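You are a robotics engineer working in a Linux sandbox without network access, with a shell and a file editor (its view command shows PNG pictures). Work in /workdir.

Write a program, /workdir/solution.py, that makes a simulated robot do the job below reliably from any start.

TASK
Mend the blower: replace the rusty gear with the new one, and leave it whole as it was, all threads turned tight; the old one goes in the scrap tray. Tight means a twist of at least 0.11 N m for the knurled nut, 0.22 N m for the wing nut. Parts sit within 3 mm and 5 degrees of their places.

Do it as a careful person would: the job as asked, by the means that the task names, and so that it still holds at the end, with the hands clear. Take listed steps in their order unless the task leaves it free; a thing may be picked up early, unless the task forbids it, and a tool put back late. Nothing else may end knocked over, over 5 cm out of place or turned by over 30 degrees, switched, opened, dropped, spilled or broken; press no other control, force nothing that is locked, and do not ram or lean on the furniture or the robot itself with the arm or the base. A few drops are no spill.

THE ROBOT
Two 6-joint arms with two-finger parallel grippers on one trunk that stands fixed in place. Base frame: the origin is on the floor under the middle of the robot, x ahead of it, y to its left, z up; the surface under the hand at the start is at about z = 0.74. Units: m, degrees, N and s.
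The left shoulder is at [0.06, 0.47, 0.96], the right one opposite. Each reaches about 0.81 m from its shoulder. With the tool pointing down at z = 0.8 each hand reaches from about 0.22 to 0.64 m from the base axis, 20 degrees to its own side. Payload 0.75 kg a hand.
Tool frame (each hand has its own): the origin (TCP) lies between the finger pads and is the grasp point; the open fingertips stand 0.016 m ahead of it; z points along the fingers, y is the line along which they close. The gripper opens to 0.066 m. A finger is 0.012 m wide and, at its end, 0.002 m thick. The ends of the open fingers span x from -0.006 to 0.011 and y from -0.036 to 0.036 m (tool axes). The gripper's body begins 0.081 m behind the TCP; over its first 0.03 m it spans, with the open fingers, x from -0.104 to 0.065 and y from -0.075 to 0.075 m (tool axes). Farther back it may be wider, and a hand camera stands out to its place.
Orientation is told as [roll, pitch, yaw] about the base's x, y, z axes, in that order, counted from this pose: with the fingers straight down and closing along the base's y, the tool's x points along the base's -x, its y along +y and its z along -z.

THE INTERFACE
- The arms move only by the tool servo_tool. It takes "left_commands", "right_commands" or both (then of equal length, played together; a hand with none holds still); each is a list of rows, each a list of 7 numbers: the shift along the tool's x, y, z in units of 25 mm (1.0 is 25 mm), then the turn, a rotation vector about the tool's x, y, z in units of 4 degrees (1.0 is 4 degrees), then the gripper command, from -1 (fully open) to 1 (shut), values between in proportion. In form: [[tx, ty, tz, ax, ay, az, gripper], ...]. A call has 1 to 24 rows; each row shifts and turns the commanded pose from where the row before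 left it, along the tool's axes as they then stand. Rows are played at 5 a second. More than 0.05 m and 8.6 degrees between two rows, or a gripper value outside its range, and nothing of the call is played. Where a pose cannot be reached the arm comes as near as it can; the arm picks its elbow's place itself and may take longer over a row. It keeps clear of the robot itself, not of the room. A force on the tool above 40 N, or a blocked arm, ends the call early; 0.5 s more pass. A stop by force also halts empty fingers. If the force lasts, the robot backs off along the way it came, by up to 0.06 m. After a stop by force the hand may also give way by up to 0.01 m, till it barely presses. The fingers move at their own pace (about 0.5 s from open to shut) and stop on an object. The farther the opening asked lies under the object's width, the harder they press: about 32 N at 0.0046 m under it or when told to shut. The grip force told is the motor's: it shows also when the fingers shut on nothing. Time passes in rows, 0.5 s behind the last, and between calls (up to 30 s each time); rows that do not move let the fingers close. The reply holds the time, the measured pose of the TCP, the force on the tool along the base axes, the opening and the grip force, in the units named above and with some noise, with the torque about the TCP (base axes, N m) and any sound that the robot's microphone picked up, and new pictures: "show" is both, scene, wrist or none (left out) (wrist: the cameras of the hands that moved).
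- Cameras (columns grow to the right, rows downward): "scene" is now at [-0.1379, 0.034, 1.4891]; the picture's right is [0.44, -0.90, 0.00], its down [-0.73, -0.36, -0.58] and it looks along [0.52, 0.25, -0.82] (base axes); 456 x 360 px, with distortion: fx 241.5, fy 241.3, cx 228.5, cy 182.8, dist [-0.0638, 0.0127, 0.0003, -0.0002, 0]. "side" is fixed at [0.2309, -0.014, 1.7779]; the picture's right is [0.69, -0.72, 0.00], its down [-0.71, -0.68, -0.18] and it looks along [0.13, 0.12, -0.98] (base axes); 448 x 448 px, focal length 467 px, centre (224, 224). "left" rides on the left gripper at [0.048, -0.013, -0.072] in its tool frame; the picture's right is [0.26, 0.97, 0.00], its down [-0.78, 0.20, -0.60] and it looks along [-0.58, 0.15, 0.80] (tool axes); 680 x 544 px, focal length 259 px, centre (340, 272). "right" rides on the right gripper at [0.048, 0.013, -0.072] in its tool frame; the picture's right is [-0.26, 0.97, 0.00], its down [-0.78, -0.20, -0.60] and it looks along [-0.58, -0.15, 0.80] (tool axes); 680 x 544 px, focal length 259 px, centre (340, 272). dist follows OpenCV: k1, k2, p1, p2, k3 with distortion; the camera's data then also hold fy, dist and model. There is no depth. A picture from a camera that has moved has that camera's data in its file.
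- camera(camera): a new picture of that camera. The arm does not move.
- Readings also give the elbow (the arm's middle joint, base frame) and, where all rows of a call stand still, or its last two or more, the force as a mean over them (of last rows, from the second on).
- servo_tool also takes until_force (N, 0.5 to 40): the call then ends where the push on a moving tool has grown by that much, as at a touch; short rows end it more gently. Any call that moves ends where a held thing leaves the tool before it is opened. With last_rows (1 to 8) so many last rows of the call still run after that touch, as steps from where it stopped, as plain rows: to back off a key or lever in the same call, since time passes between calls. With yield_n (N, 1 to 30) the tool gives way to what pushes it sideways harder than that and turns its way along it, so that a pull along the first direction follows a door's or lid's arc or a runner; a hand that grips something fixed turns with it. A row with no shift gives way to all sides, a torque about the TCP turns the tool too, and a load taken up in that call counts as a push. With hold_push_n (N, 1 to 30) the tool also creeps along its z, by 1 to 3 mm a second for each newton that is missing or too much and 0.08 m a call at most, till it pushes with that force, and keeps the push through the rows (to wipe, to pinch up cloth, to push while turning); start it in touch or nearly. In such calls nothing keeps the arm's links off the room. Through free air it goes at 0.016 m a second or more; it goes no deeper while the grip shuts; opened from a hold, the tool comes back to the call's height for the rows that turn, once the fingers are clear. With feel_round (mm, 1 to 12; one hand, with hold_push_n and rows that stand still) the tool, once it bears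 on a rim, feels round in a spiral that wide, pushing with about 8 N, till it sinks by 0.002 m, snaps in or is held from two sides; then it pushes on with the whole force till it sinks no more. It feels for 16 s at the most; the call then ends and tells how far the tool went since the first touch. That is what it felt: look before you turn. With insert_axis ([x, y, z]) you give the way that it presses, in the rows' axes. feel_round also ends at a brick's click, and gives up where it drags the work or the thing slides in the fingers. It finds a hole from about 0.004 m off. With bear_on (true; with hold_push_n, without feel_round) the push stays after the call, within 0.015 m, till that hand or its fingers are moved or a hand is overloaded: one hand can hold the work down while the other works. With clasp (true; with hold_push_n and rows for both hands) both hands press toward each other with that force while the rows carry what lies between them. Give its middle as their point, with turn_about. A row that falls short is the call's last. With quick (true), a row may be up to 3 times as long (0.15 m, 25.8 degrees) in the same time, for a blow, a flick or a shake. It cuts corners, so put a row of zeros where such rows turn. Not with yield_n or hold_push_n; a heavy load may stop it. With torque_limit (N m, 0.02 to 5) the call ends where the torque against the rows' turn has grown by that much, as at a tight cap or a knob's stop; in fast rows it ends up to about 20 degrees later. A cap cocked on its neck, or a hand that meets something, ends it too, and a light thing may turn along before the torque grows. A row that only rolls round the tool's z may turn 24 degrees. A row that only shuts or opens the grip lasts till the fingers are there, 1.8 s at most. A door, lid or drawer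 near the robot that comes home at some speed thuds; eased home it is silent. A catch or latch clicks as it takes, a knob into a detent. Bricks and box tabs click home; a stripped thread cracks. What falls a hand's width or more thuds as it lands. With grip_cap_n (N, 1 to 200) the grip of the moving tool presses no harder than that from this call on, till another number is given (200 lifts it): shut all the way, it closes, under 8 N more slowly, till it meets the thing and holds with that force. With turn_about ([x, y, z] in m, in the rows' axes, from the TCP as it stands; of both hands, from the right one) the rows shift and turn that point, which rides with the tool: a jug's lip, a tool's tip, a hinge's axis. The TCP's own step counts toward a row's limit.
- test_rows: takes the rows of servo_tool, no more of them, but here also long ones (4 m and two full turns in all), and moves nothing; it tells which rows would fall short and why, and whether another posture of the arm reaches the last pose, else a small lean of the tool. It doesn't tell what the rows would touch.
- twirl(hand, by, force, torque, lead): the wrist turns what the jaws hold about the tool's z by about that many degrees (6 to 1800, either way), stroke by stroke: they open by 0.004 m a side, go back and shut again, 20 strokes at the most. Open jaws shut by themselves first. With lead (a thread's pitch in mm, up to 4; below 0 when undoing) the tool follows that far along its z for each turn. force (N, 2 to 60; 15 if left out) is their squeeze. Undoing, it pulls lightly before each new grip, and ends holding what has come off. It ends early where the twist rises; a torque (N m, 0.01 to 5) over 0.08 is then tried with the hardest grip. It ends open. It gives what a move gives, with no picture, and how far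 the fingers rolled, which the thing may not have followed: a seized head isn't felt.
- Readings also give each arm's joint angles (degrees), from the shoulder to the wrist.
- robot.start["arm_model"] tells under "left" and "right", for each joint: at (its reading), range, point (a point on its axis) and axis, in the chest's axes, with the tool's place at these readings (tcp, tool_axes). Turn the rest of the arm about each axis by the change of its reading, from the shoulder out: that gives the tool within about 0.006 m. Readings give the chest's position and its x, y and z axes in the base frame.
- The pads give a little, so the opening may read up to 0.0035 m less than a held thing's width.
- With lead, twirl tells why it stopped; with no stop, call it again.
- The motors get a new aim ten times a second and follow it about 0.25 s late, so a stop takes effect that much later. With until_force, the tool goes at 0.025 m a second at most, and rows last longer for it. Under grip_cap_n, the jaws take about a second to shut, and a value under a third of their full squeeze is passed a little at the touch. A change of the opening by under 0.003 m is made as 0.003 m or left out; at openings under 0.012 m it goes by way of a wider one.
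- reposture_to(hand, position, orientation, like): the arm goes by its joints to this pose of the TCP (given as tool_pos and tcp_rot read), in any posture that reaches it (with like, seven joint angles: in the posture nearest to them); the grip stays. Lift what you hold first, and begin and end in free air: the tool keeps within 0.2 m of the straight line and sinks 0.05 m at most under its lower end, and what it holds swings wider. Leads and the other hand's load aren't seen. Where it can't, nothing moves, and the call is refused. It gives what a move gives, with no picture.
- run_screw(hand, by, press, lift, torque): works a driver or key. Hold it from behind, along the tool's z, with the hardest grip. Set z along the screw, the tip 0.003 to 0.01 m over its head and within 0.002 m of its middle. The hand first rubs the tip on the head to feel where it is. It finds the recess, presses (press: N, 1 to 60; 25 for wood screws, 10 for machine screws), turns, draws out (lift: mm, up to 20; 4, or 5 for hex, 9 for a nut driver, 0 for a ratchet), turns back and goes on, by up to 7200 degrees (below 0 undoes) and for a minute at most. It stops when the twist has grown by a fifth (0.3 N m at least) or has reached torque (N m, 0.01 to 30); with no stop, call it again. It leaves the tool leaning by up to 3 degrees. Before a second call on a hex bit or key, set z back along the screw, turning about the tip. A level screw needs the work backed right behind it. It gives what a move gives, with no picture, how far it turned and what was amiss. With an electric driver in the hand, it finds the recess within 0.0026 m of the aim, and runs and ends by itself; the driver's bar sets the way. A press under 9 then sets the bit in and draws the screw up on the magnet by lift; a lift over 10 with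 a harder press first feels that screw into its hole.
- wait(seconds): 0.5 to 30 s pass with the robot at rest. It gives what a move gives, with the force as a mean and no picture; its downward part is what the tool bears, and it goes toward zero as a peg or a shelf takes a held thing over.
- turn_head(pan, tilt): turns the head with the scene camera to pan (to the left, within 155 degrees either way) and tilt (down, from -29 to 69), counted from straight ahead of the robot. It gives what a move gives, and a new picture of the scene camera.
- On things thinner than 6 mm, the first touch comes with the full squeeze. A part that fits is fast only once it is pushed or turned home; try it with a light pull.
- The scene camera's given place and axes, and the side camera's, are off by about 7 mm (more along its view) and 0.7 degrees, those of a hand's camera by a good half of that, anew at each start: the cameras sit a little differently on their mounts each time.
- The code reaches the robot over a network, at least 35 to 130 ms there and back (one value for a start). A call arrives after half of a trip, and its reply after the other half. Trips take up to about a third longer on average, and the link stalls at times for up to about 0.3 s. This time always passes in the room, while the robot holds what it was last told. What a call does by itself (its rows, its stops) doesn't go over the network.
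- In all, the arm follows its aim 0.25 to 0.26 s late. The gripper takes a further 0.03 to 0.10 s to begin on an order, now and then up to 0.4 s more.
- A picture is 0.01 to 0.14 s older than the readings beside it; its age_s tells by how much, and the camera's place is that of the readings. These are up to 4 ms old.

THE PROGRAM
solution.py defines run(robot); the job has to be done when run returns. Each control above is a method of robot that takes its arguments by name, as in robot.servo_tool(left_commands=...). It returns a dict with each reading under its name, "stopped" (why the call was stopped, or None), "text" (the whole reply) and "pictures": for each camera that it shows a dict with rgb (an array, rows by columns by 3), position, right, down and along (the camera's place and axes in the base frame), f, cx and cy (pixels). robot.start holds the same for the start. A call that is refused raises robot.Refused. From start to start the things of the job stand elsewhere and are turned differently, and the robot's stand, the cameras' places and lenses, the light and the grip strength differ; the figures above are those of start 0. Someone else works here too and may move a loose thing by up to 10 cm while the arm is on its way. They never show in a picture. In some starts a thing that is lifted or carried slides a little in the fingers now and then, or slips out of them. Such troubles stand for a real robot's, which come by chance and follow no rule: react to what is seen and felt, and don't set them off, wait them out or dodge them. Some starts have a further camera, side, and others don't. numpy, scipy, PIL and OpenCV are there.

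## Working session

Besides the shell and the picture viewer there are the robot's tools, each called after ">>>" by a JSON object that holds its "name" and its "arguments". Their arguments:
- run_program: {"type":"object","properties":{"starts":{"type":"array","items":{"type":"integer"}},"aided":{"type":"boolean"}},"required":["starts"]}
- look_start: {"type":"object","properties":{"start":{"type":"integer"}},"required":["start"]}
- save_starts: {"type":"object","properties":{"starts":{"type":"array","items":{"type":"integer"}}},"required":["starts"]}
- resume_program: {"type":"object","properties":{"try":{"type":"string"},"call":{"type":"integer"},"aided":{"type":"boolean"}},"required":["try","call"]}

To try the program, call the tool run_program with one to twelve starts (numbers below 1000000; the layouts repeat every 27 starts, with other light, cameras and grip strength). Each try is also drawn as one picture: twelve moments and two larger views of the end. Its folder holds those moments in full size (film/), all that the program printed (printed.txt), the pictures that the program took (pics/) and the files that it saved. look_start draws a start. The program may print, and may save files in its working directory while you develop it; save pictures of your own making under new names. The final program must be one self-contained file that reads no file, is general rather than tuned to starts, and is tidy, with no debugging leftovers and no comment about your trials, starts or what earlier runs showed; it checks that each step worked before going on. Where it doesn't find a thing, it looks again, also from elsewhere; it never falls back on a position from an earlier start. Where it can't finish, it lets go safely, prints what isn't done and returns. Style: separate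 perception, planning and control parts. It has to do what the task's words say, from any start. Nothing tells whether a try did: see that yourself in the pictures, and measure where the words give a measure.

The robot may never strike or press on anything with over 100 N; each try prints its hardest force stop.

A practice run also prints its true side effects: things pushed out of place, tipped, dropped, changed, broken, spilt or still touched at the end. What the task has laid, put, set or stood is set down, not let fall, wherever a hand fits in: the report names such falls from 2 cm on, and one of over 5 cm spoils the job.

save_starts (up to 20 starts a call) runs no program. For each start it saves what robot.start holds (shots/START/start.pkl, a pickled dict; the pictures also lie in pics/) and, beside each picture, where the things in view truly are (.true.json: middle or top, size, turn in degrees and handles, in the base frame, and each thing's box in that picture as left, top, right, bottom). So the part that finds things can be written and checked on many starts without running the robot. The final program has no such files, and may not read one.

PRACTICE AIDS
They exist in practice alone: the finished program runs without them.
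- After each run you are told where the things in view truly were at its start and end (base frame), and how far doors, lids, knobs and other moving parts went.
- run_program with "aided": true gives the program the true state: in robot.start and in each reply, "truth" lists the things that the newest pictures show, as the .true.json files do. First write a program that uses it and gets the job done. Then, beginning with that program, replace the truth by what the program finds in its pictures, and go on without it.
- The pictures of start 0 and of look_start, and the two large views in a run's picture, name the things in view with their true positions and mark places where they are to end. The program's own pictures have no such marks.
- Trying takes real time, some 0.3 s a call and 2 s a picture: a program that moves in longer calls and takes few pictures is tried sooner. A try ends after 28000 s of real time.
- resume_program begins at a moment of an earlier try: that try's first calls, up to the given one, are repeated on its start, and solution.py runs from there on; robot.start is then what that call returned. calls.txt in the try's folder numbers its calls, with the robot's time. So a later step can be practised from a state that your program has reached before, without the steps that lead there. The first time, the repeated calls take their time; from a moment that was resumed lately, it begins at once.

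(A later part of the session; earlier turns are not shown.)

```bash
cd /workdir; cat src/30_kin.py src/35_world.py
```

```text
class Chain:
    """An arm's six joints as the robot's model tells them."""

    JOINTS = [0, 1, 3, 4, 5, 6]

    def __init__(self, start, side):
        model, chest = start['arm_model'][side], np.asarray(start['chest position'], float)
        self.zero = np.array(model['at'], float)[self.JOINTS]
        self.limits = np.array(model['range'], float)[self.JOINTS]
        self.points = (np.array(model['point'], float)[self.JOINTS] + chest) * 1000
        self.axes = unit(np.array(model['axis'], float)[self.JOINTS])
        self.crosses = np.array([np.cross(np.eye(3), axis) for axis in self.axes])
        self.tool = pose((np.asarray(model['tcp']) + chest) * 1000,
                         Rotation.from_matrix(np.array(model['tool_axes']).T).as_matrix())
        self.shoulder, self.roll_sign = self.points[1], np.sign(self.axes[5] @ self.tool[:3, 2])
        self.wrist = apply(inverse(self.tool), self.points[4])
        self.span = norm(self.points[2] - self.shoulder) + norm(self.points[4] - self.points[2])

    def motion(self, joints, tip=np.eye(4)):
        """The pose of the tool (or of a tip that rides on it), and the nudge that a degree of each joint gives it."""
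        frame, axes, points = np.eye(4), [], []
        for axis, point, cross, angle in zip(self.axes, self.points, self.crosses, np.radians(joints - self.zero)):
            axes.append(frame[:3, :3] @ axis)
            points.append(apply(frame, point))
            rotation = np.eye(3) + math.sin(angle) * cross + (1 - math.cos(angle)) * cross @ cross
            frame = frame @ pose(point - rotation @ point, rotation)
        frame = frame @ self.tool @ tip
        return frame, np.vstack([np.radians(np.cross(axes, frame[:3, 3] - points)).T, np.transpose(axes)])

    def forward(self, joints):
        return self.motion(joints)[0]

    def solve(self, target, seed):
        joints = np.array(seed, float)
        for _ in range(40):
            frame, slopes = self.motion(joints)
            step = np.linalg.solve(slopes.T @ slopes + 1e-4 * np.eye(6), slopes.T @ difference(target, frame))
            joints += step * min(1.0, 15 / max(np.abs(step).max(), 1e-9))
            if np.abs(step).max() < 1e-3:
                break
        return joints

    def bearing(self, points):
        offset = np.asarray(points)[..., :2] - self.shoulder[:2]
        return np.degrees(np.arctan2(offset[..., 1], offset[..., 0]))

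    def distance(self, points):
        return np.linalg.norm(np.asarray(points)[..., :2] - self.shoulder[:2], axis=-1)

    def swivel(self, tool):
        """About how far the wrist is rolled at this pose, counter-clockwise from above."""
        return wrap(heading_of(tool) - self.bearing(tool[:3, 3]))

    def reachable(self, tool, tip=np.eye(4)):
        """The pose, leaned about its tip as little as keeps the elbow a little bent."""
        axis = unit(np.cross(tool[:3, 3] - self.shoulder, UP))
        for angle in np.arange(0, 50, 0.2):
            leaning = nudged(tool @ tip, np.r_[0, 0, 0, axis * angle]) @ inverse(tip)
            if norm(apply(leaning, self.wrist) - self.shoulder) <= self.span - 16:
                break
        return leaning


class Calibration:
    """Learns from sightings of the housing where an arm's tool and camera truly are (a Kalman filter)."""

    OFFSET, SAG, LOCAL, MOUNT, HOUSING = slice(0, 6), slice(6, 8), slice(8, 14), slice(14, 20), slice(20, 26)
    LOCAL_SPREAD = np.array([0.1, 0.12, 0.15, 0.25, 0.25, 0.25])

    def __init__(self, chain, mount, housing):
        self.chain, self.told_mount, self.first_housing = chain, mount, housing
        self.state, self.last_joints = np.zeros(26), None
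        self.covariance = np.diag(np.r_[1.5, 1.5, 1.5, 4, 3, 3, 0.7, 0.7, self.LOCAL_SPREAD,
                                        4, 4, 4, 0.4, 0.4, 0.4, 30, 30, 1, 0.02, 0.02, 8] ** 2)

    @property
    def mount(self):
        return nudged(self.told_mount, self.state[self.MOUNT])

    @property
    def housing(self):
        return nudged(self.first_housing, self.state[self.HOUSING])

    def offsets(self, joints, state=None):
        state = self.state if state is None else state
        upper, fore = math.sin(math.radians(joints[1] + 11)), math.cos(math.radians(joints[1] + joints[2] - 90))
        offsets = state[self.OFFSET] + state[self.LOCAL]
        offsets[1:3] += state[self.SAG] * (0.6 * upper + 0.5 * fore - 0.7, fore - 1.0)
        return offsets

    def tool(self, joints, state=None):
        return self.chain.forward(joints + self.offsets(joints, state))

    def joints_for(self, tool, seed):
        true_joints = self.chain.solve(tool, seed + self.offsets(seed))
        return true_joints - self.offsets(true_joints - self.offsets(seed))

    def housing_in_camera(self, joints, state):
        camera = self.tool(joints, state) @ nudged(self.told_mount, state[self.MOUNT])
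        return inverse(camera) @ nudged(self.first_housing, state[self.HOUSING])

    def slopes(self, predict, state):
        here = predict(state)
        return here, np.array([difference(predict(state + step), here) for step in np.eye(26) * 0.01]).T * 100

    def moved_to(self, joints):
        """Forgets the errors that belong to the posture just left."""
        if self.last_joints is not None:
            kept = np.ones(26)
            kept[self.LOCAL] = math.exp(-norm((joints - self.last_joints) / (25, 25, 40, 30, 30, 120)) - 0.03)
            self.state *= kept
            self.covariance *= np.outer(kept, kept)
            self.covariance[self.LOCAL, self.LOCAL] += np.diag(self.LOCAL_SPREAD ** 2 * (1 - kept[self.LOCAL] ** 2))
        self.last_joints = joints

    def doubted(self, doubt):
        """The covariance if the housing may have slid by so many millimetres."""
        return self.covariance + np.diag(np.r_[np.zeros(20), doubt, doubt, 0, 0, 0, doubt / 2] ** 2)

    def expect_housing(self, joints, doubt):
        """Where the housing should appear from these joint readings, and the covariance of that."""
        expected, slopes = self.slopes(lambda state: self.housing_in_camera(joints, state), self.state)
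        return expected, slopes @ self.doubted(doubt) @ slopes.T

    def update(self, predict, fit):
        state, prior = self.state, np.linalg.inv(self.covariance)
        for _ in range(3):
            expected, slopes = self.slopes(predict, state)
            information = prior + slopes.T @ fit.information @ slopes
            pull = slopes.T @ fit.information @ difference(fit.pose, expected) - prior @ (state - self.state)
            state = state + np.linalg.solve(information, pull)
        self.state, self.covariance = state, np.linalg.inv(information)

    def saw_housing(self, joints, fit, doubt):
        self.covariance = self.doubted(doubt)
        self.update(lambda state: self.housing_in_camera(joints, state), fit)

    def saw_fingers(self, fit):
        self.update(lambda state: inverse(nudged(self.told_mount, state[self.MOUNT])), fit)


# How high on a part's axis the tool's origin goes, the opening that holds it, and the opening to come with.
Grip = namedtuple('Grip', 'z width gap')


class Part:
    """A thing of the job. Its place is in the tool's frame while held, in the housing's while mounted,
    and else in the base frame; None until it has been seen. Its gates are the heights at which it meets a
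    pin on its way down to its seat, and it looks the same after a turn by its period (0: by any angle).
    A nut has the twist (N m) that counts as tight, and the angle by which it has been unwound."""

    def __init__(self, name, shape, grip=None, seat=None, gates=(), period=0, teeth=0, tight=0.0):
        self.name, self.shape, self.grip, self.seat, self.gates = name, shape, grip, seat, gates
        self.period, self.teeth, self.tight, self.unwound = period, teeth, tight, 0.0
        self.place, self.mounted, self.holder = seat, seat is not None, None
        self.radius = np.linalg.norm(shape.corners[:, :2], axis=1).max()

    def frame(self, calibration):
        """Its pose in the base frame."""
        if self.holder:
            return self.holder.tool @ self.place
        return calibration.housing @ self.place if self.mounted else self.place


def job_parts():
    gear_grip, gear_seat = Grip(36.5, 15, 30), upright(GEAR_X, 0, 52)
    parts = {
        'knurl': Part('knurled nut', knurled_nut_shape(), Grip(19, 28.7, 42), upright(POST_X, 0, 131), [POST_TOP],
                      tight=0.11),
        'crank': Part('crank', crank_shape(), Grip(18, 31.4, 42), upright(POST_X, 0, HUB_TOP, -90),
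                      [POST_TOP, SQUARE_TOP], 360),
        'bridge': Part('gear bridge', bridge_shape(), Grip(17.3, 37.4, 54), upright(BRIDGE_X, 0, 86),
                       [POST_TOP, SQUARE_TOP, HUB_TOP, STUD_TOP, PIN_TOP], 360),
        'wheel': Part('crank wheel', wheel_shape(), Grip(62, 23.4, 40), upright(POST_X, 0, 62), [POST_TOP], 90, 40),
        'rusty': Part('rusty gear', gear_shape('rust'), gear_grip, gear_seat, [PIN_TOP], teeth=36),
        'new': Part('new gear', gear_shape('brass'), gear_grip, gear_seat, [PIN_TOP], teeth=36),
        'tray': Part('scrap tray', tray_shape(), period=180),
    }
    for key, x in zip(('inner', 'outer'), STUD_XS):
        parts[key] = Part(f'{key} wing nut', wing_nut_shape(), Grip(19.5, 16.7, 30), upright(x, 0, 94), [STUD_TOP], 180,
                          tight=0.22)
    parts['new'].place, parts['new'].mounted = None, False
    return parts


class View:
    """A hand camera's picture, with the poses (in the camera's frame) at which things should appear."""

    def __init__(self, arm, picture, parts):
        self.arm, self.picture, self.parts = arm, picture, parts
        self.joints, self.opening, self.calibration = arm.joints, arm.opening, arm.calibration

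    @property
    def tool(self):
        return inverse(self.calibration.mount)

    @property
    def base(self):
        return self.tool @ inverse(self.calibration.tool(self.joints))

    @property
    def housing(self):
        return self.base @ self.calibration.housing

    def carrier(self, part):
        return self.tool if part.holder else self.housing if part.mounted else self.base

    def carried(self):
        fingers = [(FINGER_SCREENS[side], self.tool @ pose((0, side * self.opening / 2, 0))) for side in (-1, 1)]
        return fingers + [(part.shape, self.tool @ part.place) for part in self.parts if part.holder is self.arm]

    def around(self, but=None):
        """Everything that is known, but for one part."""
        resting = [(part.shape, self.carrier(part) @ part.place) for part in self.parts
                   if not part.holder and part.place is not None]
        return [(shape, frame) for shape, frame in [(HOUSING, self.housing)] + resting + self.carried()
                if but is None or shape is not but.shape]

    def sight_fingers(self):
        """Learns how the camera sits on the gripper."""
        told = inverse(self.calibration.told_mount)
        _, guess = best_match(self.picture, [(finger_outline(self.opening, 0.35), np.eye(4))], [], [told],
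                              lattice((12, 12, 14), 1), 70)
        fit = fit_shape(self.picture, finger_outline(self.opening), guess, spread(4, 0.3),
                        [(BACKDROP, np.eye(4))], centre=told)
        if fit.support > 0.85:
            self.calibration.saw_fingers(fit)
        return fit.support > 0.85

    def fit_housing(self, doubt):
        expected, covariance = self.calibration.expect_housing(self.joints, doubt)
        riders = [(part.shape, part.place) for part in self.parts if part.mounted]
        guess, error = expected, math.sqrt(np.trace(covariance[:3, :3]))
        if error > 8:
            swing, reach = (48, (130, 130, 0)) if doubt > 30 else (16, (60, 60, 24))
            _, guess = best_match(self.picture, [(HOUSING, np.eye(4))] + riders, self.carried(),
                                  [expected @ upright(0, 0, 0, yaw) for yaw in range(-swing, swing + 1, 4)],
                                  lattice(reach, 3) @ expected[:3, :3].T)
        spans = (8, 6, 4, 3, 2.5, 2) if error > 2 else (4, 2.5, 2)
        return fit_shape(self.picture, HOUSING, guess, np.linalg.inv(4 * covariance), self.carried(), riders,
                         spans, expected)

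    def sight_housing(self):
        """Learns from the housing's edges where it and the camera are, allowing that it may have been moved."""
        self.calibration.moved_to(self.joints)
        best, best_doubt = None, None
        for doubt in (0.1, 3, 15, 50):
            fit = self.fit_housing(doubt)
            if best is None or fit.support > best.support + 0.06:
                best, best_doubt = fit, doubt
            if best.support > 0.76:
                break
        if best.support > 0.62:
            self.calibration.saw_housing(self.joints, best, best_doubt)
        return best.support > 0.62

    def fit_part(self, part, guess, prior):
        others = self.around(part) + [(BACKDROP, np.eye(4))] * bool(part.holder)
        phases = lattice([part.period / 2 or 120 / part.teeth], 120 / part.teeth)[:, 0] if part.teeth else [0]
        return max((fit_shape(self.picture, part.shape, guess @ upright(0, 0, 0, phase), prior, others, spans=(5, 3, 2, 2))
                    for phase in phases), key=lambda fit: fit.length)

    def match(self, part, frames, shifts):
        return best_match(self.picture, [(part.shape, np.eye(4))], self.around(part), frames, shifts)

    def sight(self, part, shift, angle, reach=(0, 0, 0), turns=((0, 0, 0),)):
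        """Finds a part near its place. It is tried within reach and at the turns, all in its own axes, and
        then fitted, with shift and angle as the errors to expect."""
        guesses = [self.carrier(part) @ part.place]
        if any(reach) or len(turns) > 1:
            pivot = pose((0, 0, part.grip.z - 10)) if part.grip else np.eye(4)
            frames = [guesses[0] @ pivot @ pose(rotation=turn(vector)) @ inverse(pivot) for vector in turns]
            matched = self.match(part, frames, lattice(reach, max(1.0, max(reach) / 16)) @ guesses[0][:3, :3].T)[1]
            guesses += [matched @ pose(slide) for slide in lattice((reach[0] * (part.period == 360), 0, 0), 4)]
        fit = max((self.fit_part(part, guess, spread(shift, angle, guess)) for guess in guesses),
                  key=lambda fit: fit.length * fit.support)
        colour = self.match(part, [fit.pose], np.zeros((1, 3)))[0]
        found = fit.length > 25 and min(fit.support, colour) > 0.25 and fit.support + colour > 0.85
        if found:
            part.place = inverse(self.carrier(part)) @ fit.pose
        return found

    def sight_held(self, part):
        """Learns how a part sits in the fingers, also after it has slid or swung."""
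        swings = [part.place[1, :3] * angle for angle in range(-40, 41, 5)]
        return self.sight(part, 1.5, 2.5) or self.sight(part, 1.5, 2.5, (8, 8, 8), swings)

    def sight_loose(self, part, reach=14):
        turns = [(0, 0, angle) for angle in (range(-12, 13, 3) if part.period > 90 else [0])]
        found = self.sight(part, (2, 2, 2.5), (0.6, 0.6, 4), (reach, reach, 4), turns)
        if found:
            part.place = upright(*part.place[:3, 3], yaw_of(part.place))
        return found

    def search(self, part, centre, reach):
        """Looks all over the table round a place; the part takes the best match's place if that is good."""
        self.picture.blank(self.around(part))
        base, step = self.base, np.clip(part.radius / 11, 2, 5)
        yaws = np.arange(0, part.period, 12) if part.period > 90 else [0]
        score, frame = best_match(self.picture, [(part.shape, np.eye(4))], [],
                                  [base @ upright(*centre[:2], TABLE_TOP, yaw) for yaw in yaws],
                                  lattice((reach, reach, 0), step) @ base[:3, :3].T)
        self.picture.blank([])
        if score > 0.4:
            part.place = inverse(base) @ frame
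        return score > 0.4


def spot(picture, bodies, period, step, known=()):
    """A rough pose on the table of these bodies, from the head camera, apart from known ones; None if not seen."""
    camera = inverse(picture.told)
    picture.blank([(shape, camera @ frame) for shape, frame in known])
    frames = [camera @ upright(420, 0, TABLE_TOP, yaw) for yaw in range(0, period or 1, 12)]
    score, frame = best_match(picture, bodies, [], frames, lattice((250, 650, 0), step) @ camera[:3, :3].T)
    return picture.told @ frame if score > 0.3 else None


class TableMap:
    """Where the table has been seen to be bare, and where the standing leaflet covers it."""

    STEP, CORNER = 10.0, np.array([150.0, -800.0])

    def __init__(self):
        self.bare, self.leaflet = np.zeros((2, 70, 161), bool)
        self.points = at_height(np.argwhere(~self.bare) * self.STEP + self.CORNER, TABLE_TOP)

    def update(self, view):
        ahead = apply(view.base, self.points)
        pixels = view.picture.project(ahead)
        seen = (ahead[:, 2] > 20) & view.picture.inside(pixels, 3) & (pixels[:, 1] < 0.75 * len(view.picture.rgb))
        seen[seen] = np.isinf(cast(view.around(), np.zeros(3), unit(ahead[seen]))[0])
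        seen = cv2.erode(seen.reshape(self.bare.shape).astype(np.uint8), np.ones((3, 3))) > 0
        for cells, material, least in ((self.bare, 'table', 0.25), (self.leaflet, 'paper', 0.6)):
            likeness = view.picture.shows(MATERIAL[material], ahead).reshape(cells.shape).astype(np.float32)
            cells[seen] = cv2.medianBlur(likeness, 3)[seen] > least

    def leaflet_points(self):
        return np.vstack([self.points[self.leaflet.ravel()] + UP * height for height in (80, 160)])

    def cells(self, points):
        index = ((points[..., :2] - self.CORNER) / self.STEP).round().astype(int)
        return tuple(np.moveaxis(np.clip(index, 0, np.array(self.bare.shape) - 1), -1, 0))

    def room(self, obstacles):
        """For each cell, the distance to the nearest obstacle point or unknown ground."""
        free = np.pad(self.bare[1:-1, 1:-1], 1)
        free[self.cells(obstacles)] = False
        return distance_transform_edt(free) * self.STEP
```

```bash
cd /workdir; cat src/40_plan.py src/50_control.py
```

```text
# ======================================================================================
# Planning
# ======================================================================================

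SWIVEL_LIMIT = 170.0
UPRIGHT_REACH, FAR_REACH = 595.0, 650.0
SEARCH_OFFSETS = np.vstack([(0, 0), ring(0.7, 4)])


def choose_arm(arms, housing, part):
    """The arm that does a part: the one nearest to the blower, unless the part's seat is too far for it."""
    main = min(arms, key=lambda arm: arm.chain.distance(housing[:3, 3]))
    if part.seat is None and part.place is None:
        return main
    point = part.place[:3, 3] if part.seat is None else apply(housing, part.seat[:3, 3])
    return min(arms, key=lambda arm: max(arm.chain.distance(point), UPRIGHT_REACH) - 10 * (arm is main))


def lies_in_tray(part, tray):
    return bool((np.abs(apply(inverse(tray.place), part.place[:3, 3])[:2]) < (45, 25)).all())


def obstacle_points(calibration, parts, table, but=None):
    bodies = [(HOUSING, calibration.housing)] + [(part.shape, part.frame(calibration)) for part in parts
                                                 if part is not but and part.place is not None and not part.holder]
    return np.vstack([apply(frame, np.vstack([shape.points[::3], shape.corners[::3]])) for shape, frame in bodies]
                     + [table.leaflet_points()])


def clearance(tool, gap, obstacles):
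    """The least distance between the gripper and the obstacle points, but for those on the tool's axis."""
    half = gap / 2
    boxes = np.array([[(-8, half, 0), (12, half + 9, 16)], [(-14, half, -17), (15, half + 16, 0)],
                      [(-21, half + 2, -35), (20, half + 24, -17)], [(-30, half + 5, -81), (24, half + 28, -35)],
                      [(24, 0, -110), (75, 40, -58)], [(-104, 0, -250), (65, 75, -81)]])
    points = apply(inverse(tool), obstacles)
    points = points[(points[:, 2] < 10) & (np.abs(np.linalg.norm(points[:, :2], axis=1) - 100) < 86)]
    points[:, 1] = np.abs(points[:, 1])
    outside = np.maximum(np.maximum(boxes[:, 0] - points[:, None], points[:, None] - boxes[:, 1]), 0)
    return float(np.linalg.norm(outside, axis=2).min(initial=100))


def merit(arm, tool, gap, obstacles):
    """How well a pose suits an arm: room round the gripper, little rolling, and level jaws where it must lean."""
    swivel, leaning = arm.chain.swivel(tool), arm.chain.reachable(tool)
    slant = math.degrees(math.asin(abs(leaning[2, 1])))
    return min(clearance(leaning, gap, obstacles), 20) - 0.015 * abs(swivel - arm.swivel) - slant \
        - 100 * (abs(swivel) > SWIVEL_LIMIT - 6)


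def grip_pose(part, frame, heading):
    """The tool's pose for gripping a part that lies at this pose; flat sides set the heading up to a half turn."""
    if part.period >= 180:
        heading += wrap(yaw_of(frame) - heading, 180)
    return tool_at(apply(frame, (0, 0, part.grip.z)), heading)


def choose_grip(arm, part, obstacles):
    """The heading to grip a part with, such that it can also be put on its seat."""
    frame, seat = part.frame(arm.calibration), arm.calibration.housing @ part.seat

    def worth(angle):
        value = merit(arm, grip_pose(part, frame, yaw_of(frame) + angle), part.grip.gap, obstacles)
        if part.period == 360:
            at_seat = arm.chain.swivel(grip_pose(part, seat, yaw_of(seat) + angle))
            value -= 100 * (abs(at_seat) > SWIVEL_LIMIT - 6)
        return value

    return yaw_of(frame) + max(range(0, 360, 180 if part.period >= 180 else 15), key=worth)


def choose_yaw(arm, part, frame, obstacles):
    """Of the poses that equal this one for the held part, the one that suits the arm best."""
    frames = [frame @ upright(0, 0, 0, yaw) for yaw in range(0, 360, part.period or 15)]
    return max(frames, key=lambda option: merit(arm, option @ inverse(part.place), part.grip.gap, obstacles))


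def footprint(part):
    """A row of points along a part and the radius round them that covers it."""
    corners = part.shape.corners
    radius = np.abs(corners[:, 1]).max()
    low, high = corners[:, 0].min() + radius, corners[:, 0].max() - radius
    return np.linspace(low, high, 2 + int(max(high - low, 0) / 15)), radius


def spare_room(table, room, part, positions, yaws):
    """The gap that would be left round the part at each of these places on the table."""
    spine, radius = footprint(part)
    along = np.stack([np.cos(np.radians(yaws)), np.sin(np.radians(yaws))], axis=-1)
    return room[table.cells(positions[:, None, :2] + spine[:, None] * along[:, None])].min(axis=1) - radius


def choose_parking(arm, taker, part, table, obstacles):
    """A pose on the bare table for the held part, from where the taker (an arm) can pick it up again."""
    room = table.room(obstacles)
    spots = table.points[room.ravel() > 20]
    seat = apply(arm.calibration.housing, part.seat[:3, 3])
    cost = np.linalg.norm(spots[:, :2] - seat[:2], axis=1) / 100
    for chain in (arm.chain, taker.chain):
        distance = chain.distance(spots)
        cost += np.maximum(np.abs(distance - 390) - 70, 0) / 80 + np.maximum(distance - 580, 0) / 8
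    options = []
    for swivel in range(-120, 121, 30):
        yaws = arm.chain.bearing(spots) + swivel + yaw_of(part.frame(arm.calibration)) - heading_of(arm.tool)
        spare = spare_room(table, room, part, spots, yaws)
        slant = np.maximum(arm.chain.distance(spots) - 580, 0) * abs(math.sin(math.radians(swivel)))
        total = cost + np.maximum(45 - spare, 0) / 5 + abs(swivel - arm.swivel) / 200 + slant / 10
        options += zip(total[spare > 12], spots[spare > 12], yaws[spare > 12])
    for _, spot, yaw in sorted(options, key=lambda option: option[0])[:1500]:
        frame = upright(*spot, yaw)
        if clearance(arm.chain.reachable(frame @ inverse(part.place)), part.grip.gap, obstacles) > 15:
            return frame
    return None


def lookouts(chain):
    """Poses from which a hand camera sees the arm's side of the table."""
    side = np.sign(chain.shoulder[1])
    return [tool_at((x, side * y, 1050), side * heading)
            for x, y, heading in ((300, 420, 0), (300, 200, -10), (400, 400, -80), (400, 300, 80), (450, 560, -60))]


def vantage(chain, point, height, swivel=0.0):
    """A pose at that height from which the hand camera sees a point, as near over it as the arm easily gets."""
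    bearing, distance = chain.bearing(point), np.clip(chain.distance(point) - 20, 240, 560 - 0.3 * height)
    position = chain.shoulder[:2] + distance * np.array([math.cos(math.radians(bearing)), math.sin(math.radians(bearing))])
    return tool_at((*position, TABLE_TOP + height), bearing + swivel)


def shows_well(tool, point):
    """Whether a point lies in the hand camera's picture and not behind a finger."""
    x, y, z = apply(inverse(tool), point)
    return -0.45 * z < x < 0.45 * z and (abs(y) < 0.2 * z or x > 0.05 * z)


# ======================================================================================
# Control
# ======================================================================================

class Trouble(Exception):
    """A step did not work."""


class Arm:
    """One arm. Poses given to it are true poses of the tool; it makes up for offsets and joint friction."""

    def __init__(self, robot, side):
        self.robot, self.side, self.chain = robot, side, Chain(robot.start, side)
        self.calibration, self.load, self.gap, self.aim_known = None, None, FULL_OPENING, False
        self.senses, self.home = np.zeros(6), tool_at(self.chain.shoulder * (0, 1, 0) + (330, 0, 1070), 0)
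        self.read(robot.start)
        self.aim = self.joints

    def read(self, reply):
        def reading(name):
            return np.asarray(reply[f'{self.side}_{name}'], float)

        rotation = Rotation.from_euler('xyz', reading('tcp_rot'), degrees=True).as_matrix() @ TOOL_DOWN
        self.told = pose(reading('tool_pos') * 1000, rotation)
        self.joints = self.chain.solve(self.told, reading('joint angles')[Chain.JOINTS])
        self.force, self.torque = reading('wrist_force'), reading('wrist_torque')
        self.opening, self.squeeze = 1000 * float(reading('opening')), float(reading('finger_force'))
        self.reply = reply
        frame, slopes = self.chain.motion(self.joints)
        wrist = apply(frame, self.chain.wrist)
        self.moments = (np.degrees(slopes[:3]).T + np.cross(slopes[3:].T, wrist - frame[:3, 3]))[:3] @ self.force / 1000
        self.reach = norm((wrist - self.chain.shoulder)[:2]) / 1000

    @property
    def push(self):
        """The downward push of the tool in newtons, beyond the friction of a sinking shoulder."""
        return -(self.moments[1] + 0.6) / self.reach - 1.5

    @property
    def pull(self):
        """The upward pull, beyond the friction of a rising shoulder."""
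        return (self.moments[1] - 1.1) / self.reach - 3.2

    @property
    def tool(self):
        return self.calibration.tool(self.joints)

    @property
    def tip(self):
        """The point that is steered, as a pose in the tool's frame: the foot of the load, if there is one."""
        return pose(self.load.place[:3, 3]) if self.load else np.eye(4)

    @property
    def swivel(self):
        return -self.chain.roll_sign * self.joints[5]

    @property
    def stop(self):
        """Why the last call was stopped; empty if it was not."""
        return self.reply['stopped'] or ''

    def heading_for(self, point, swivel):
        """The heading of the tool over a point at which the wrist is rolled so far."""
        heading = self.chain.bearing(point)
        return heading + swivel + self.chain.roll_sign * self.joints_for(tool_at(point, heading))[5]

    def joints_for(self, tool):
        seed = self.joints.copy()
        seed[5] += self.chain.roll_sign * yaw_of(inverse(self.tool) @ tool)
        joints = self.calibration.joints_for(tool, seed)
        joints[5] = wrap(joints[5])
        return joints

    def leads(self, joints, senses):
        """How far the aim of each joint has to lead it for it to turn in these senses (-1 to 1)."""
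        reach = norm((apply(self.chain.forward(joints), self.chain.wrist) - self.chain.shoulder)[:2]) / 1000
        forward = np.array([0.14, 0.35 - 1.3 * reach, 0.1, 0.1, 0.3, 0.15])
        backward = np.array([-0.15, -0.45 - 4.0 * reach, -0.75, -0.1, -0.2, -0.2])
        return (forward + backward) / 2 + senses * (forward - backward) / 2

    def reposture(self, told):
        """Goes through free air to a pose as the readings tell it, by a call that makes the commanded pose known."""
        angles = Rotation.from_matrix(told[:3, :3] @ TOOL_DOWN).as_euler('xyz', degrees=True)
        like = np.insert(self.chain.solve(told, self.joints * (1, 1, 1, 1, 1, told is not self.home)), 2, 0)
        self.read(self.robot.reposture_to(hand=self.side, position=(told[:3, 3] / 1000).tolist(),
                                          orientation=angles.tolist(), like=like.tolist()))
        self.aim, self.aim_known = self.chain.solve(told, self.joints), not self.stop

    def play(self, aims, **options):
        """Plays one row for each aim (six joint angles). False if the robot stopped short."""
        for first in range(0, len(aims), 24):
            rows, last = [], self.chain.forward(self.aim)
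            for aim in aims[first:first + 24]:
                following = self.chain.forward(aim)
                step, last = inverse(last) @ following, following
                rows.append([*(step[:3, 3] / 25), *(turn_vector(step) / 4), 1 - 2 * self.gap / FULL_OPENING])
            self.read(self.robot.servo_tool(**{f'{self.side}_commands': np.array(rows).tolist()}, **options))
            if self.stop or 'out of reach' in self.reply['text']:
                self.aim, self.aim_known = self.joints, False
                return False
            self.aim = aims[first:first + 24][-1]
        return True

    def ramp(self, first, aim, shift=30.0, angle=7.5):
        """Aims that lead from the first to this one, with the tool on a straight line."""
        start, end = self.chain.forward(first), self.chain.forward(aim)
        change = aim - first
        swing = math.hypot(abs(change[5] - change[0]), norm(turn_vector(start.T[:3, :3] @ end[:3, :3])[:2]))
        count = max(1, math.ceil(max(norm(end[:3, 3] - start[:3, 3]) / shift, swing / angle)))
        aims = []
        for share in np.arange(1, count) / count:
            guess = first + share * change
            position = start[:3, 3] + share * (end[:3, 3] - start[:3, 3])
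            aims.append(self.chain.solve(pose(position, self.chain.forward(guess)[:3, :3]), guess))
        return aims + [aim]

    def step(self, target):
        """One short move toward the target. Sideways errors are taken up by the stiff joints alone."""
        frame, slopes = self.chain.motion(self.joints, self.tip)
        error = difference(self.chain.forward(self.joints_for(target)) @ self.tip, frame)
        outward = unit(np.r_[(frame[:3, 3] - self.chain.shoulder)[:2], 0])
        error[:3] -= 0.3 * (error[:3] @ outward) * outward
        wanted = np.zeros(6)
        wanted[2] = np.linalg.solve(slopes, error * (0, 0, 1, 0, 0, 0))[2] * np.clip((self.joints[2] - 40) / 15, 0, 1)
        wanted[[0, 1, 4]] = np.linalg.solve(slopes[:3, [0, 1, 4]], error[:3] - slopes[:3, 2] * wanted[2])
        wanted[5] = (error[5] - slopes[5] @ wanted) / slopes[5, 5]
        lead = self.aim - self.joints
        turning = np.abs(wanted) > (0.03, 0.12, 0.25, np.inf, np.inf, 0.3)
        senses = np.where(turning, np.sign(wanted), self.senses)
        edge = self.leads(self.joints, senses * (0.6, 0.75, 0.7, 0, 0, 1))
        jumps = turning & ((senses != self.senses) | (np.arange(6) == 0)) & (senses * (edge - lead) > 0)
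        if jumps[1]:
            lead[4] = self.leads(self.joints, -0.7 * senses[1])[4]
        lead[jumps], self.senses = edge[jumps], senses
        wanted[5] *= turning[5]
        start = self.joints + lead
        return self.play((self.ramp(self.aim, start) if jumps[1] else []) + self.ramp(start, start + wanted, 8, 6))

    def miss(self, target):
        return difference(target @ self.tip, self.tool @ self.tip)

    def travel(self, target, shift=30.0):
        """Moves on a straight line, by so many millimetres a row; it ends within a few of the target."""
        goal = self.joints_for(self.chain.reachable(target, self.tip))
        self.senses = np.where(np.abs(goal - self.joints) > 0.4, np.sign(goal - self.joints), 0)
        start = self.joints + self.leads(self.joints, self.senses)
        if not self.play(self.ramp(self.aim, start) + self.ramp(start, goal + self.leads(goal, self.senses), shift)):
            raise Trouble(f'the {self.side} arm was stopped on its way')

    def rise(self, height, shift=10.0):
        self.travel(raised(self.tool, height), shift)

    def settle(self, target, tolerance, slack=1.0):
        """Steps until the tool is within tolerance of the target sideways, and within slack in height."""
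        for _ in range(8):
            miss = self.miss(target)
            if norm(miss[:2]) < tolerance and abs(miss[2]) < slack and abs(miss[5]) < 1.5 * tolerance:
                return True
            self.step(target if abs(miss[2]) > slack / 2 else raised(target, -miss[2]))
        return False

    def lower(self, target, beyond=0.0, force=5.0, stride=2.5):
        """Sinks to the target in ever shorter steps, and so far beyond it. False if something bears the tool before."""
        for _ in range(50):
            height = -self.miss(target)[2]
            if height < 0.7 - beyond:
                return True
            if not self.step(raised(target, max(height - max(0.45 * height, stride), -beyond))):
                return False
            if self.push > force * (1 if height + self.miss(target)[2] < 0.5 else 2):
                return False
        return False

    def lift(self, height, force=5.0, stride=2.5):
        """Rises in short steps. False if something holds the tool back."""
        target = raised(self.tool, height)
        for _ in range(30):
            left = self.miss(target)[2]
            if left < 1.5:
                return True
            if not self.step(raised(target, min(0.0, stride - left))):
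                return False
            if self.pull > force and left - self.miss(target)[2] < 0.5:
                return False
        return False

    def ease(self, push=None):
        """Takes the strain off the joints, or leaves only a downward push of so many newtons."""
        self.senses = np.zeros(6)
        lead = self.leads(self.joints, self.senses)
        if push is not None:
            lead[1:3] = self.leads(self.joints, np.array([0, 1, 0, 0, 0, 0]))[1:3] + push * self.reach * np.array([0.21, 0.05])
        self.play(self.ramp(self.aim, self.joints + lead))

    def feel_round(self):
        """Circles under a light push until a load that bears on a rim slips in, and pushes it on."""
        self.ease(2)
        self.play([self.aim] * 2, hold_push_n=8, feel_round=3)
        self.aim, self.aim_known = self.joints, False
        self.ease()

    def spin(self, swivel, rate=24.0, **options):
        """Rolls the wrist alone, by so many degrees a row. False if it was stopped."""
        change = np.r_[np.zeros(5), -self.chain.roll_sign * swivel - self.aim[5]]
        count = max(1, math.ceil(abs(change[5]) / rate + 1e-6))
        return self.play([self.aim + change * row / count for row in range(1, count + 1)], **options)

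    def grip(self, gap):
        self.gap = float(np.clip(gap, 0, FULL_OPENING))
        self.play([self.aim] * 2)
```

```bash
cd /workdir; cat src/55_skills.py
```

```text
class Fitter:
    """Finds, picks, sets down and mounts parts, with one arm at a time."""

    def __init__(self, robot):
        self.robot, self.parts, self.table = robot, job_parts(), TableMap()
        self.arms = [Arm(robot, side) for side in ('left', 'right')]
        self.arm, self.housing, self.fallen = None, None, None

    @property
    def held(self):
        return self.arm.load

    def frame(self, part):
        return part.frame(self.arm.calibration)

    def obstacles(self, but=None):
        return obstacle_points(self.arm.calibration, self.parts.values(), self.table, but)

    def look(self):
        picture = Picture(self.robot.camera(camera=self.arm.side)['pictures'][self.arm.side])
        return View(self.arm, picture, list(self.parts.values()))

    def watch(self):
        """A view of the blower, from which the hand's place beside it has been learnt."""
        for _ in range(2):
            if (view := self.look()).sight_housing():
                self.housing = self.arm.calibration.housing
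                return view
        raise Trouble('the blower is not where it was')

    def survey(self):
        """Clears the head camera's view and looks with it for the blower, the new gear and the tray."""
        for arm in self.arms:
            arm.reposture(arm.home)
        blower = [(HOUSING, np.eye(4))] + [(part.shape, part.place) for part in self.parts.values() if part.mounted]
        for pan, tilt in ((5, 55), (35, 55), (-30, 55), (5, 40)):
            picture = Picture(self.robot.turn_head(pan=pan, tilt=tilt)['pictures']['scene'])
            if self.housing is None:
                self.housing = spot(picture, blower, 360, 8)
            missing = [part for part in self.parts.values() if part.place is None]
            for part in missing if self.housing is not None else []:
                part.place = spot(picture, [(part.shape, np.eye(4))], part.period, 6,
                                  [(shape, self.housing @ place) for shape, place in blower])
            if self.housing is not None and all(part.place is not None for part in missing):
                break
        if self.housing is None:
            raise Trouble('the blower was not found')

    def use(self, arm):
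        """Lets this arm take over; the other one goes home."""
        if arm is not self.arm:
            if self.arm:
                self.go_home()
            self.arm = arm
        if arm.calibration is None:
            self.calibrate()

    def go_home(self):
        if self.arm.calibration:
            self.carry(self.arm.home)
        self.arm.reposture(self.arm.home)

    def calibrate(self):
        """Learns the working arm's errors from its fingers and the blower, and maps its side of the table."""
        arm = self.arm
        arm.grip(FULL_OPENING)
        picture = Picture(self.robot.camera(camera=arm.side)['pictures'][arm.side])
        arm.calibration = Calibration(arm.chain, inverse(arm.told) @ picture.told, self.housing)
        views = [View(arm, picture, list(self.parts.values()))]
        fingers_seen, sightings = views[0].sight_fingers(), 0
        for height, swivel in ((300, 0), (250, 55), (230, -45), (215, 10), (280, -80), (260, 90), (240, -15)):
            arm.travel(vantage(arm.chain, arm.calibration.housing[:3, 3], height if sightings else 300, swivel))
            views.append(self.look())
            fingers_seen = fingers_seen or views[-1].sight_fingers()
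            sightings += views[-1].sight_housing()
            if sightings == 4:
                break
        if sightings < 3 or not fingers_seen:
            arm.calibration = None
            raise Trouble(f'the {arm.side} hand camera could not make out the blower and the fingers')
        self.housing = arm.calibration.housing
        for view in views:
            self.table.update(view)

    def cruise(self):
        """The height at which the hand and its load clear everything on the table."""
        hang = apply(self.held.place, self.held.shape.corners)[:, 2].max() if self.held else 0
        return TABLE_TOP + (HANDLE_TOP if self.parts['crank'].mounted else POST_TOP) + 25 + max(hang, FINGERTIP)

    def go_up(self):
        """Rises into free air."""
        arm = self.arm
        if arm.tool[2, 3] < self.cruise() - 8:
            arm.rise(self.cruise() - arm.tool[2, 3], 20)
        if not arm.aim_known:
            arm.reposture(arm.told)

    def carry(self, target):
        """Goes up, across and down to the target."""
        arm, cruise = self.arm, self.cruise()
        if norm(arm.miss(target)[:2]) > 30 or abs(arm.miss(target)[5]) > 20:
            self.go_up()
            if target[2, 3] < cruise - 4:
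                arm.travel(raised(target, cruise - target[2, 3]))
        arm.travel(target, 20)
        self.check_hold()

    def check_hold(self):
        part = self.held
        if part and self.arm.opening < part.grip.width - 5:
            frame, self.fallen = self.frame(part), part
            self.release(upright(*frame[:2, 3], TABLE_TOP, yaw_of(frame)))
            raise Trouble(f'the {part.name} slipped out of the fingers')

    def look_closely(self, part, reach):
        """Hovers over a loose part's place; true if it is seen there."""
        point, obstacles = part.place[:3, 3], self.obstacles()
        height = 130 if part.grip else 190
        self.carry(max((vantage(self.arm.chain, point, height, swivel) for swivel in range(-150, 151, 30)),
                       key=lambda tool: merit(self.arm, tool, FULL_OPENING, obstacles) + 30 * shows_well(tool, point)))
        return self.look().sight_loose(part, reach)

    def find(self, part):
        """Looks for a loose part where it was last seen, from higher up, and then all over this arm's side."""
        chain, last = self.arm.chain, part.place
        self.arm.grip(0 if self.held else FULL_OPENING)
        if last is not None and self.look_closely(part, 24):
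            return True
        near = [vantage(chain, last[:3, 3], 240, swivel) for swivel in (-70, 70)] if last is not None else []
        for index, tool in enumerate(near + lookouts(chain)):
            self.carry(tool)
            view = self.look()
            centre, reach = (last[:3, 3], 130) if index < len(near) else (apply(tool, (-40, 0, 0)), 280)
            if view.search(part, centre, reach) and self.look_closely(part, 30):
                return True
            part.place = last
            self.table.update(view)
        return False

    def locate(self, part, arm):
        """Finds a loose part, and ends with an arm that reaches it: the given one, if that does."""
        def order():
            point = (self.housing if part.place is None else part.place)[:3, 3]
            return sorted(self.arms, key=lambda other: max(other.chain.distance(point), FAR_REACH) - (other is arm))

        for seeker in order():
            self.use(seeker)
            if self.find(part):
                break
        else:
            raise Trouble(f'the {part.name} was not found')
        if order()[0] is not self.arm:
            self.use(order()[0])
            if not self.find(part):
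                raise Trouble(f'the {part.name} was not found again')

    def sight(self, part):
        """Looks at a part that is about to be gripped, or has just been let go."""
        if not part.mounted:
            found = self.look().sight_loose(part, 8)
        elif part is self.parts['crank']:
            turns = [(0, tilt, yaw) for tilt in (0, 3, 6) for yaw in range(-12, 13, 3)]
            part.place = upright(*part.place[:3, 3], yaw_of(part.place))
            found = self.watch().sight(part, (0.8, 0.8, 1.5), 3, turns=turns)
        else:
            found = self.watch().sight(part, (0.5, 0.5, 2), 2) or part is self.parts['rusty']
        if not found:
            raise Trouble(f'the {part.name} is not where it was')

    def grasp(self, part):
        arm = self.arm
        heading = choose_grip(arm, part, self.obstacles(part))

        def target():
            return arm.chain.reachable(grip_pose(part, self.frame(part), heading))

        arm.grip(part.grip.gap)
        self.carry(raised(target(), 35))
        self.sight(part)
        arm.lower(raised(target(), 4))
        self.sight(part)
        arm.lower(target())
        arm.settle(target(), 0.8, 1.3)
        if norm(arm.miss(target())[:3]) > 3:
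            raise Trouble(f'the hand did not get down to the {part.name}')
        self.close_on(part)
        self.take(part)

    def close_on(self, part):
        self.arm.grip(0)
        if abs(self.arm.opening - part.grip.width) > 2.5:
            raise Trouble(f'the fingers did not close on the {part.name} as they should')

    def take(self, part):
        place = inverse(self.arm.tool) @ self.frame(part)
        place[1, 3] -= apply(place, (0, 0, part.grip.z - 12))[1]
        part.place, part.holder, part.mounted, self.arm.load = place, self.arm, False, part

    def release(self, place, mounted=False):
        self.held.place, self.held.mounted, self.held.holder, self.arm.load = place, mounted, None, None

    def release_on_pins(self):
        """Notes that the held part stays on its pins, at the height and turn that it has now."""
        place = inverse(self.arm.calibration.housing) @ self.frame(self.held)
        self.release(upright(*self.held.seat[:2, 3], place[2, 3], yaw_of(place)), True)

    def sight_held(self, view):
        self.check_hold()
        if not view.sight_held(self.held) and not self.look().sight_held(self.held):
            raise Trouble(f'the {self.held.name} cannot be made out in the fingers')

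    def fetch(self, part, arm):
        """Gets a loose part straight into this arm's fingers, if need be by setting it down nearer first."""
        for _ in range(3):
            self.locate(part, arm)
            self.grasp(part)
            self.arm.rise(15, 5)
            self.sight_held(self.look())
            if self.arm is arm and tilt_of(TOOL_DOWN @ part.place[:3, :3]) < 4:
                return
            self.park(arm)
        raise Trouble(f'the {part.name} does not sit straight in the fingers')

    def pull_off(self):
        """Lifts the held part off its pins. False if it sticks."""
        arm, part = self.arm, self.held
        free = TABLE_TOP + part.gates[0] + 6
        if not arm.lift(5, 8):
            return False
        arm.rise(max(free + 10 - self.frame(part)[2, 3], 0), 5)
        self.check_hold()
        return arm.lift(free - self.frame(part)[2, 3], 8)

    def take_off(self, part):
        self.grasp(part)
        if not self.pull_off():
            raise Trouble(f'the {part.name} does not come off')

    def let_go(self, on_pins=False):
        """Opens the fingers round the held part where it stands, and lifts them clear."""
        arm, part = self.arm, self.held
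        arm.ease()
        if on_pins:
            self.release_on_pins()
        else:
            self.release(upright(*self.frame(part)[:3, 3], yaw_of(self.frame(part))))
        arm.grip(part.grip.gap)
        arm.rise(35)

    def set_down(self, frame):
        """Stands the held part at a pose, feeling for the ground."""
        arm, part = self.arm, self.held
        self.carry(raised(frame @ inverse(part.place), 20))
        self.look().sight_held(part)
        self.check_hold()
        if arm.lower(frame @ inverse(part.place), 14) or self.frame(part)[2, 3] > frame[2, 3] + 12:
            raise Trouble(f'the {part.name} did not come to stand')
        self.let_go()
        self.look().sight_loose(part)

    def park(self, taker=None):
        """Puts the held part on a bare spot of the table, from where the taker (an arm) can pick it up."""
        arm, part = self.arm, self.held
        self.go_up()
        self.check_hold()
        self.look().sight_held(part)
        for _ in range(4):
            frame = choose_parking(arm, taker or arm, part, self.table, self.obstacles())
            if frame is None:
                break
            above = frame @ inverse(part.place)
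            self.carry(raised(above, self.cruise() - above[2, 3]))
            self.table.update(self.look())
            room = self.table.room(self.obstacles())
            if spare_room(self.table, room, part, frame[None, :3, 3], np.array([yaw_of(frame)]))[0] > 5:
                return self.set_down(frame)
        raise Trouble(f'there is no room on the table for the {part.name}')

    def over_seat(self, goal, height):
        """The tool's pose with the held part over its goal (in the housing's frame), at a height above the table."""
        return self.arm.calibration.housing @ raised(goal, height - goal[2, 3]) @ inverse(self.held.place)

    def line_up(self, goal, height):
        """Brings the held part over its pins, checked by a picture taken there."""
        self.arm.lower(self.over_seat(goal, height))
        for _ in range(3):
            self.sight_held(self.watch())
            miss = self.arm.miss(self.over_seat(goal, height))
            if norm(miss[:2]) < 0.5 and abs(miss[5]) * self.held.radius < 35:
                break
            self.arm.settle(self.over_seat(goal, height), 0.35, 3)

    def come_over(self, goal):
        """Carries the held part to above its pins, upright."""
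        for height in (22, 10):
            self.carry(self.over_seat(goal, self.held.gates[0] + height))
            self.sight_held(self.watch())

    def height(self, part):
        return self.frame(part)[2, 3] - self.arm.calibration.housing[2, 3]

    def pass_gate(self, goal, gate):
        """Lowers the held part past the top of a pin. Where it bears on that, it feels round or tries beside it."""
        arm, part = self.arm, self.held
        for offset in SEARCH_OFFSETS:
            self.line_up(goal, gate + 3)
            if arm.lower(pose((*offset, 0)) @ self.over_seat(goal, gate - 4), 0, 4, 2):
                return
            if part is not self.parts['bridge']:
                arm.feel_round()
            self.sight_held(self.watch())
            if tilt_of(self.frame(part)) > 4:
                break
            if self.height(part) < gate - 4:
                return
            arm.lift(gate + 5 - self.height(part), 12)
        raise Trouble(f'the {part.name} does not go onto its pins')

    def put_on(self, part, fitting_turn=0.0):
        """Lowers the held part over its pins onto its seat. It goes on turned by the fitting turn, and is turned back."""
        arm, housing, seat = self.arm, self.arm.calibration.housing, part.seat[2, 3]
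        final = inverse(housing) @ choose_yaw(arm, part, housing @ part.seat, self.obstacles())
        goal = final @ upright(0, 0, 0, fitting_turn)
        self.come_over(goal)
        for gate in part.gates[len(part.gates) > 1:]:
            self.pass_gate(goal, gate)
        if self.height(part) > seat + 16:
            arm.travel(self.over_seat(goal, seat + 12), 5)
        arm.lower(self.over_seat(goal, seat), 5)
        if abs(fitting_turn) > 1:
            arm.spin(arm.swivel - fitting_turn, 4)
        self.sight_held(self.watch())
        if self.height(part) > seat + 2.5:
            raise Trouble(f'the {part.name} does not go down onto its seat')
        self.let_go(True)
        self.sight(part)

    def square_turn(self):
        """Looks past the held crank at the wheel, and gives the angle at which its square stands."""
        wheel = self.parts['wheel']
        self.carry(self.over_seat(self.held.seat, POST_TOP + 70))
        self.sight(wheel)
        return wrap(yaw_of(wheel.place), 90)

    def recover(self):
        """Leaves the hand empty and in free air, and finds a part that has fallen."""
        arm = self.arm
        if arm is None or arm.calibration is None:
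            return
        try:
            self.check_hold()
        except Trouble as trouble:
            print(f'Trouble: {trouble}.')
        if part := self.held:
            place = inverse(arm.calibration.housing) @ self.frame(part)
            on_pins = norm((place - part.seat)[:2, 3]) < 8 and place[2, 3] < part.gates[0] + 2
            if on_pins and not self.pull_off():
                self.let_go(True)
            else:
                self.park()
        arm.grip(max(arm.gap, arm.opening + 12 * (arm.gap == 0)))
        self.go_up()
        if self.fallen:
            self.find_fallen(self.fallen)
            self.fallen = None

    def find_fallen(self, part):
        """Looks for a part that has slipped out of the fingers, first on its pins."""
        last, seat = part.place, apply(self.arm.calibration.housing, part.seat[:3, 3])
        if norm(last[:2, 3] - seat[:2]) < 30:
            self.arm.grip(FULL_OPENING)
            self.carry(vantage(self.arm.chain, seat, self.cruise() - TABLE_TOP, np.clip(self.arm.swivel, -150, 150)))
            view, yaw = self.watch(), yaw_of(last) - yaw_of(self.arm.calibration.housing)
            part.place, part.mounted = upright(*part.seat[:2, 3], part.seat[2, 3] + 7 * bool(part.tight), yaw), True
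            turns = [(0, 0, angle) for angle in range(-45, 46, 5)] if part.period else [(0, 0, 0)]
            if view.sight(part, (0.5, 0.5, 2), 3, (0, 0, 6), turns):
                return
            part.place, part.mounted = last, False
        self.locate(part, self.arm)
```

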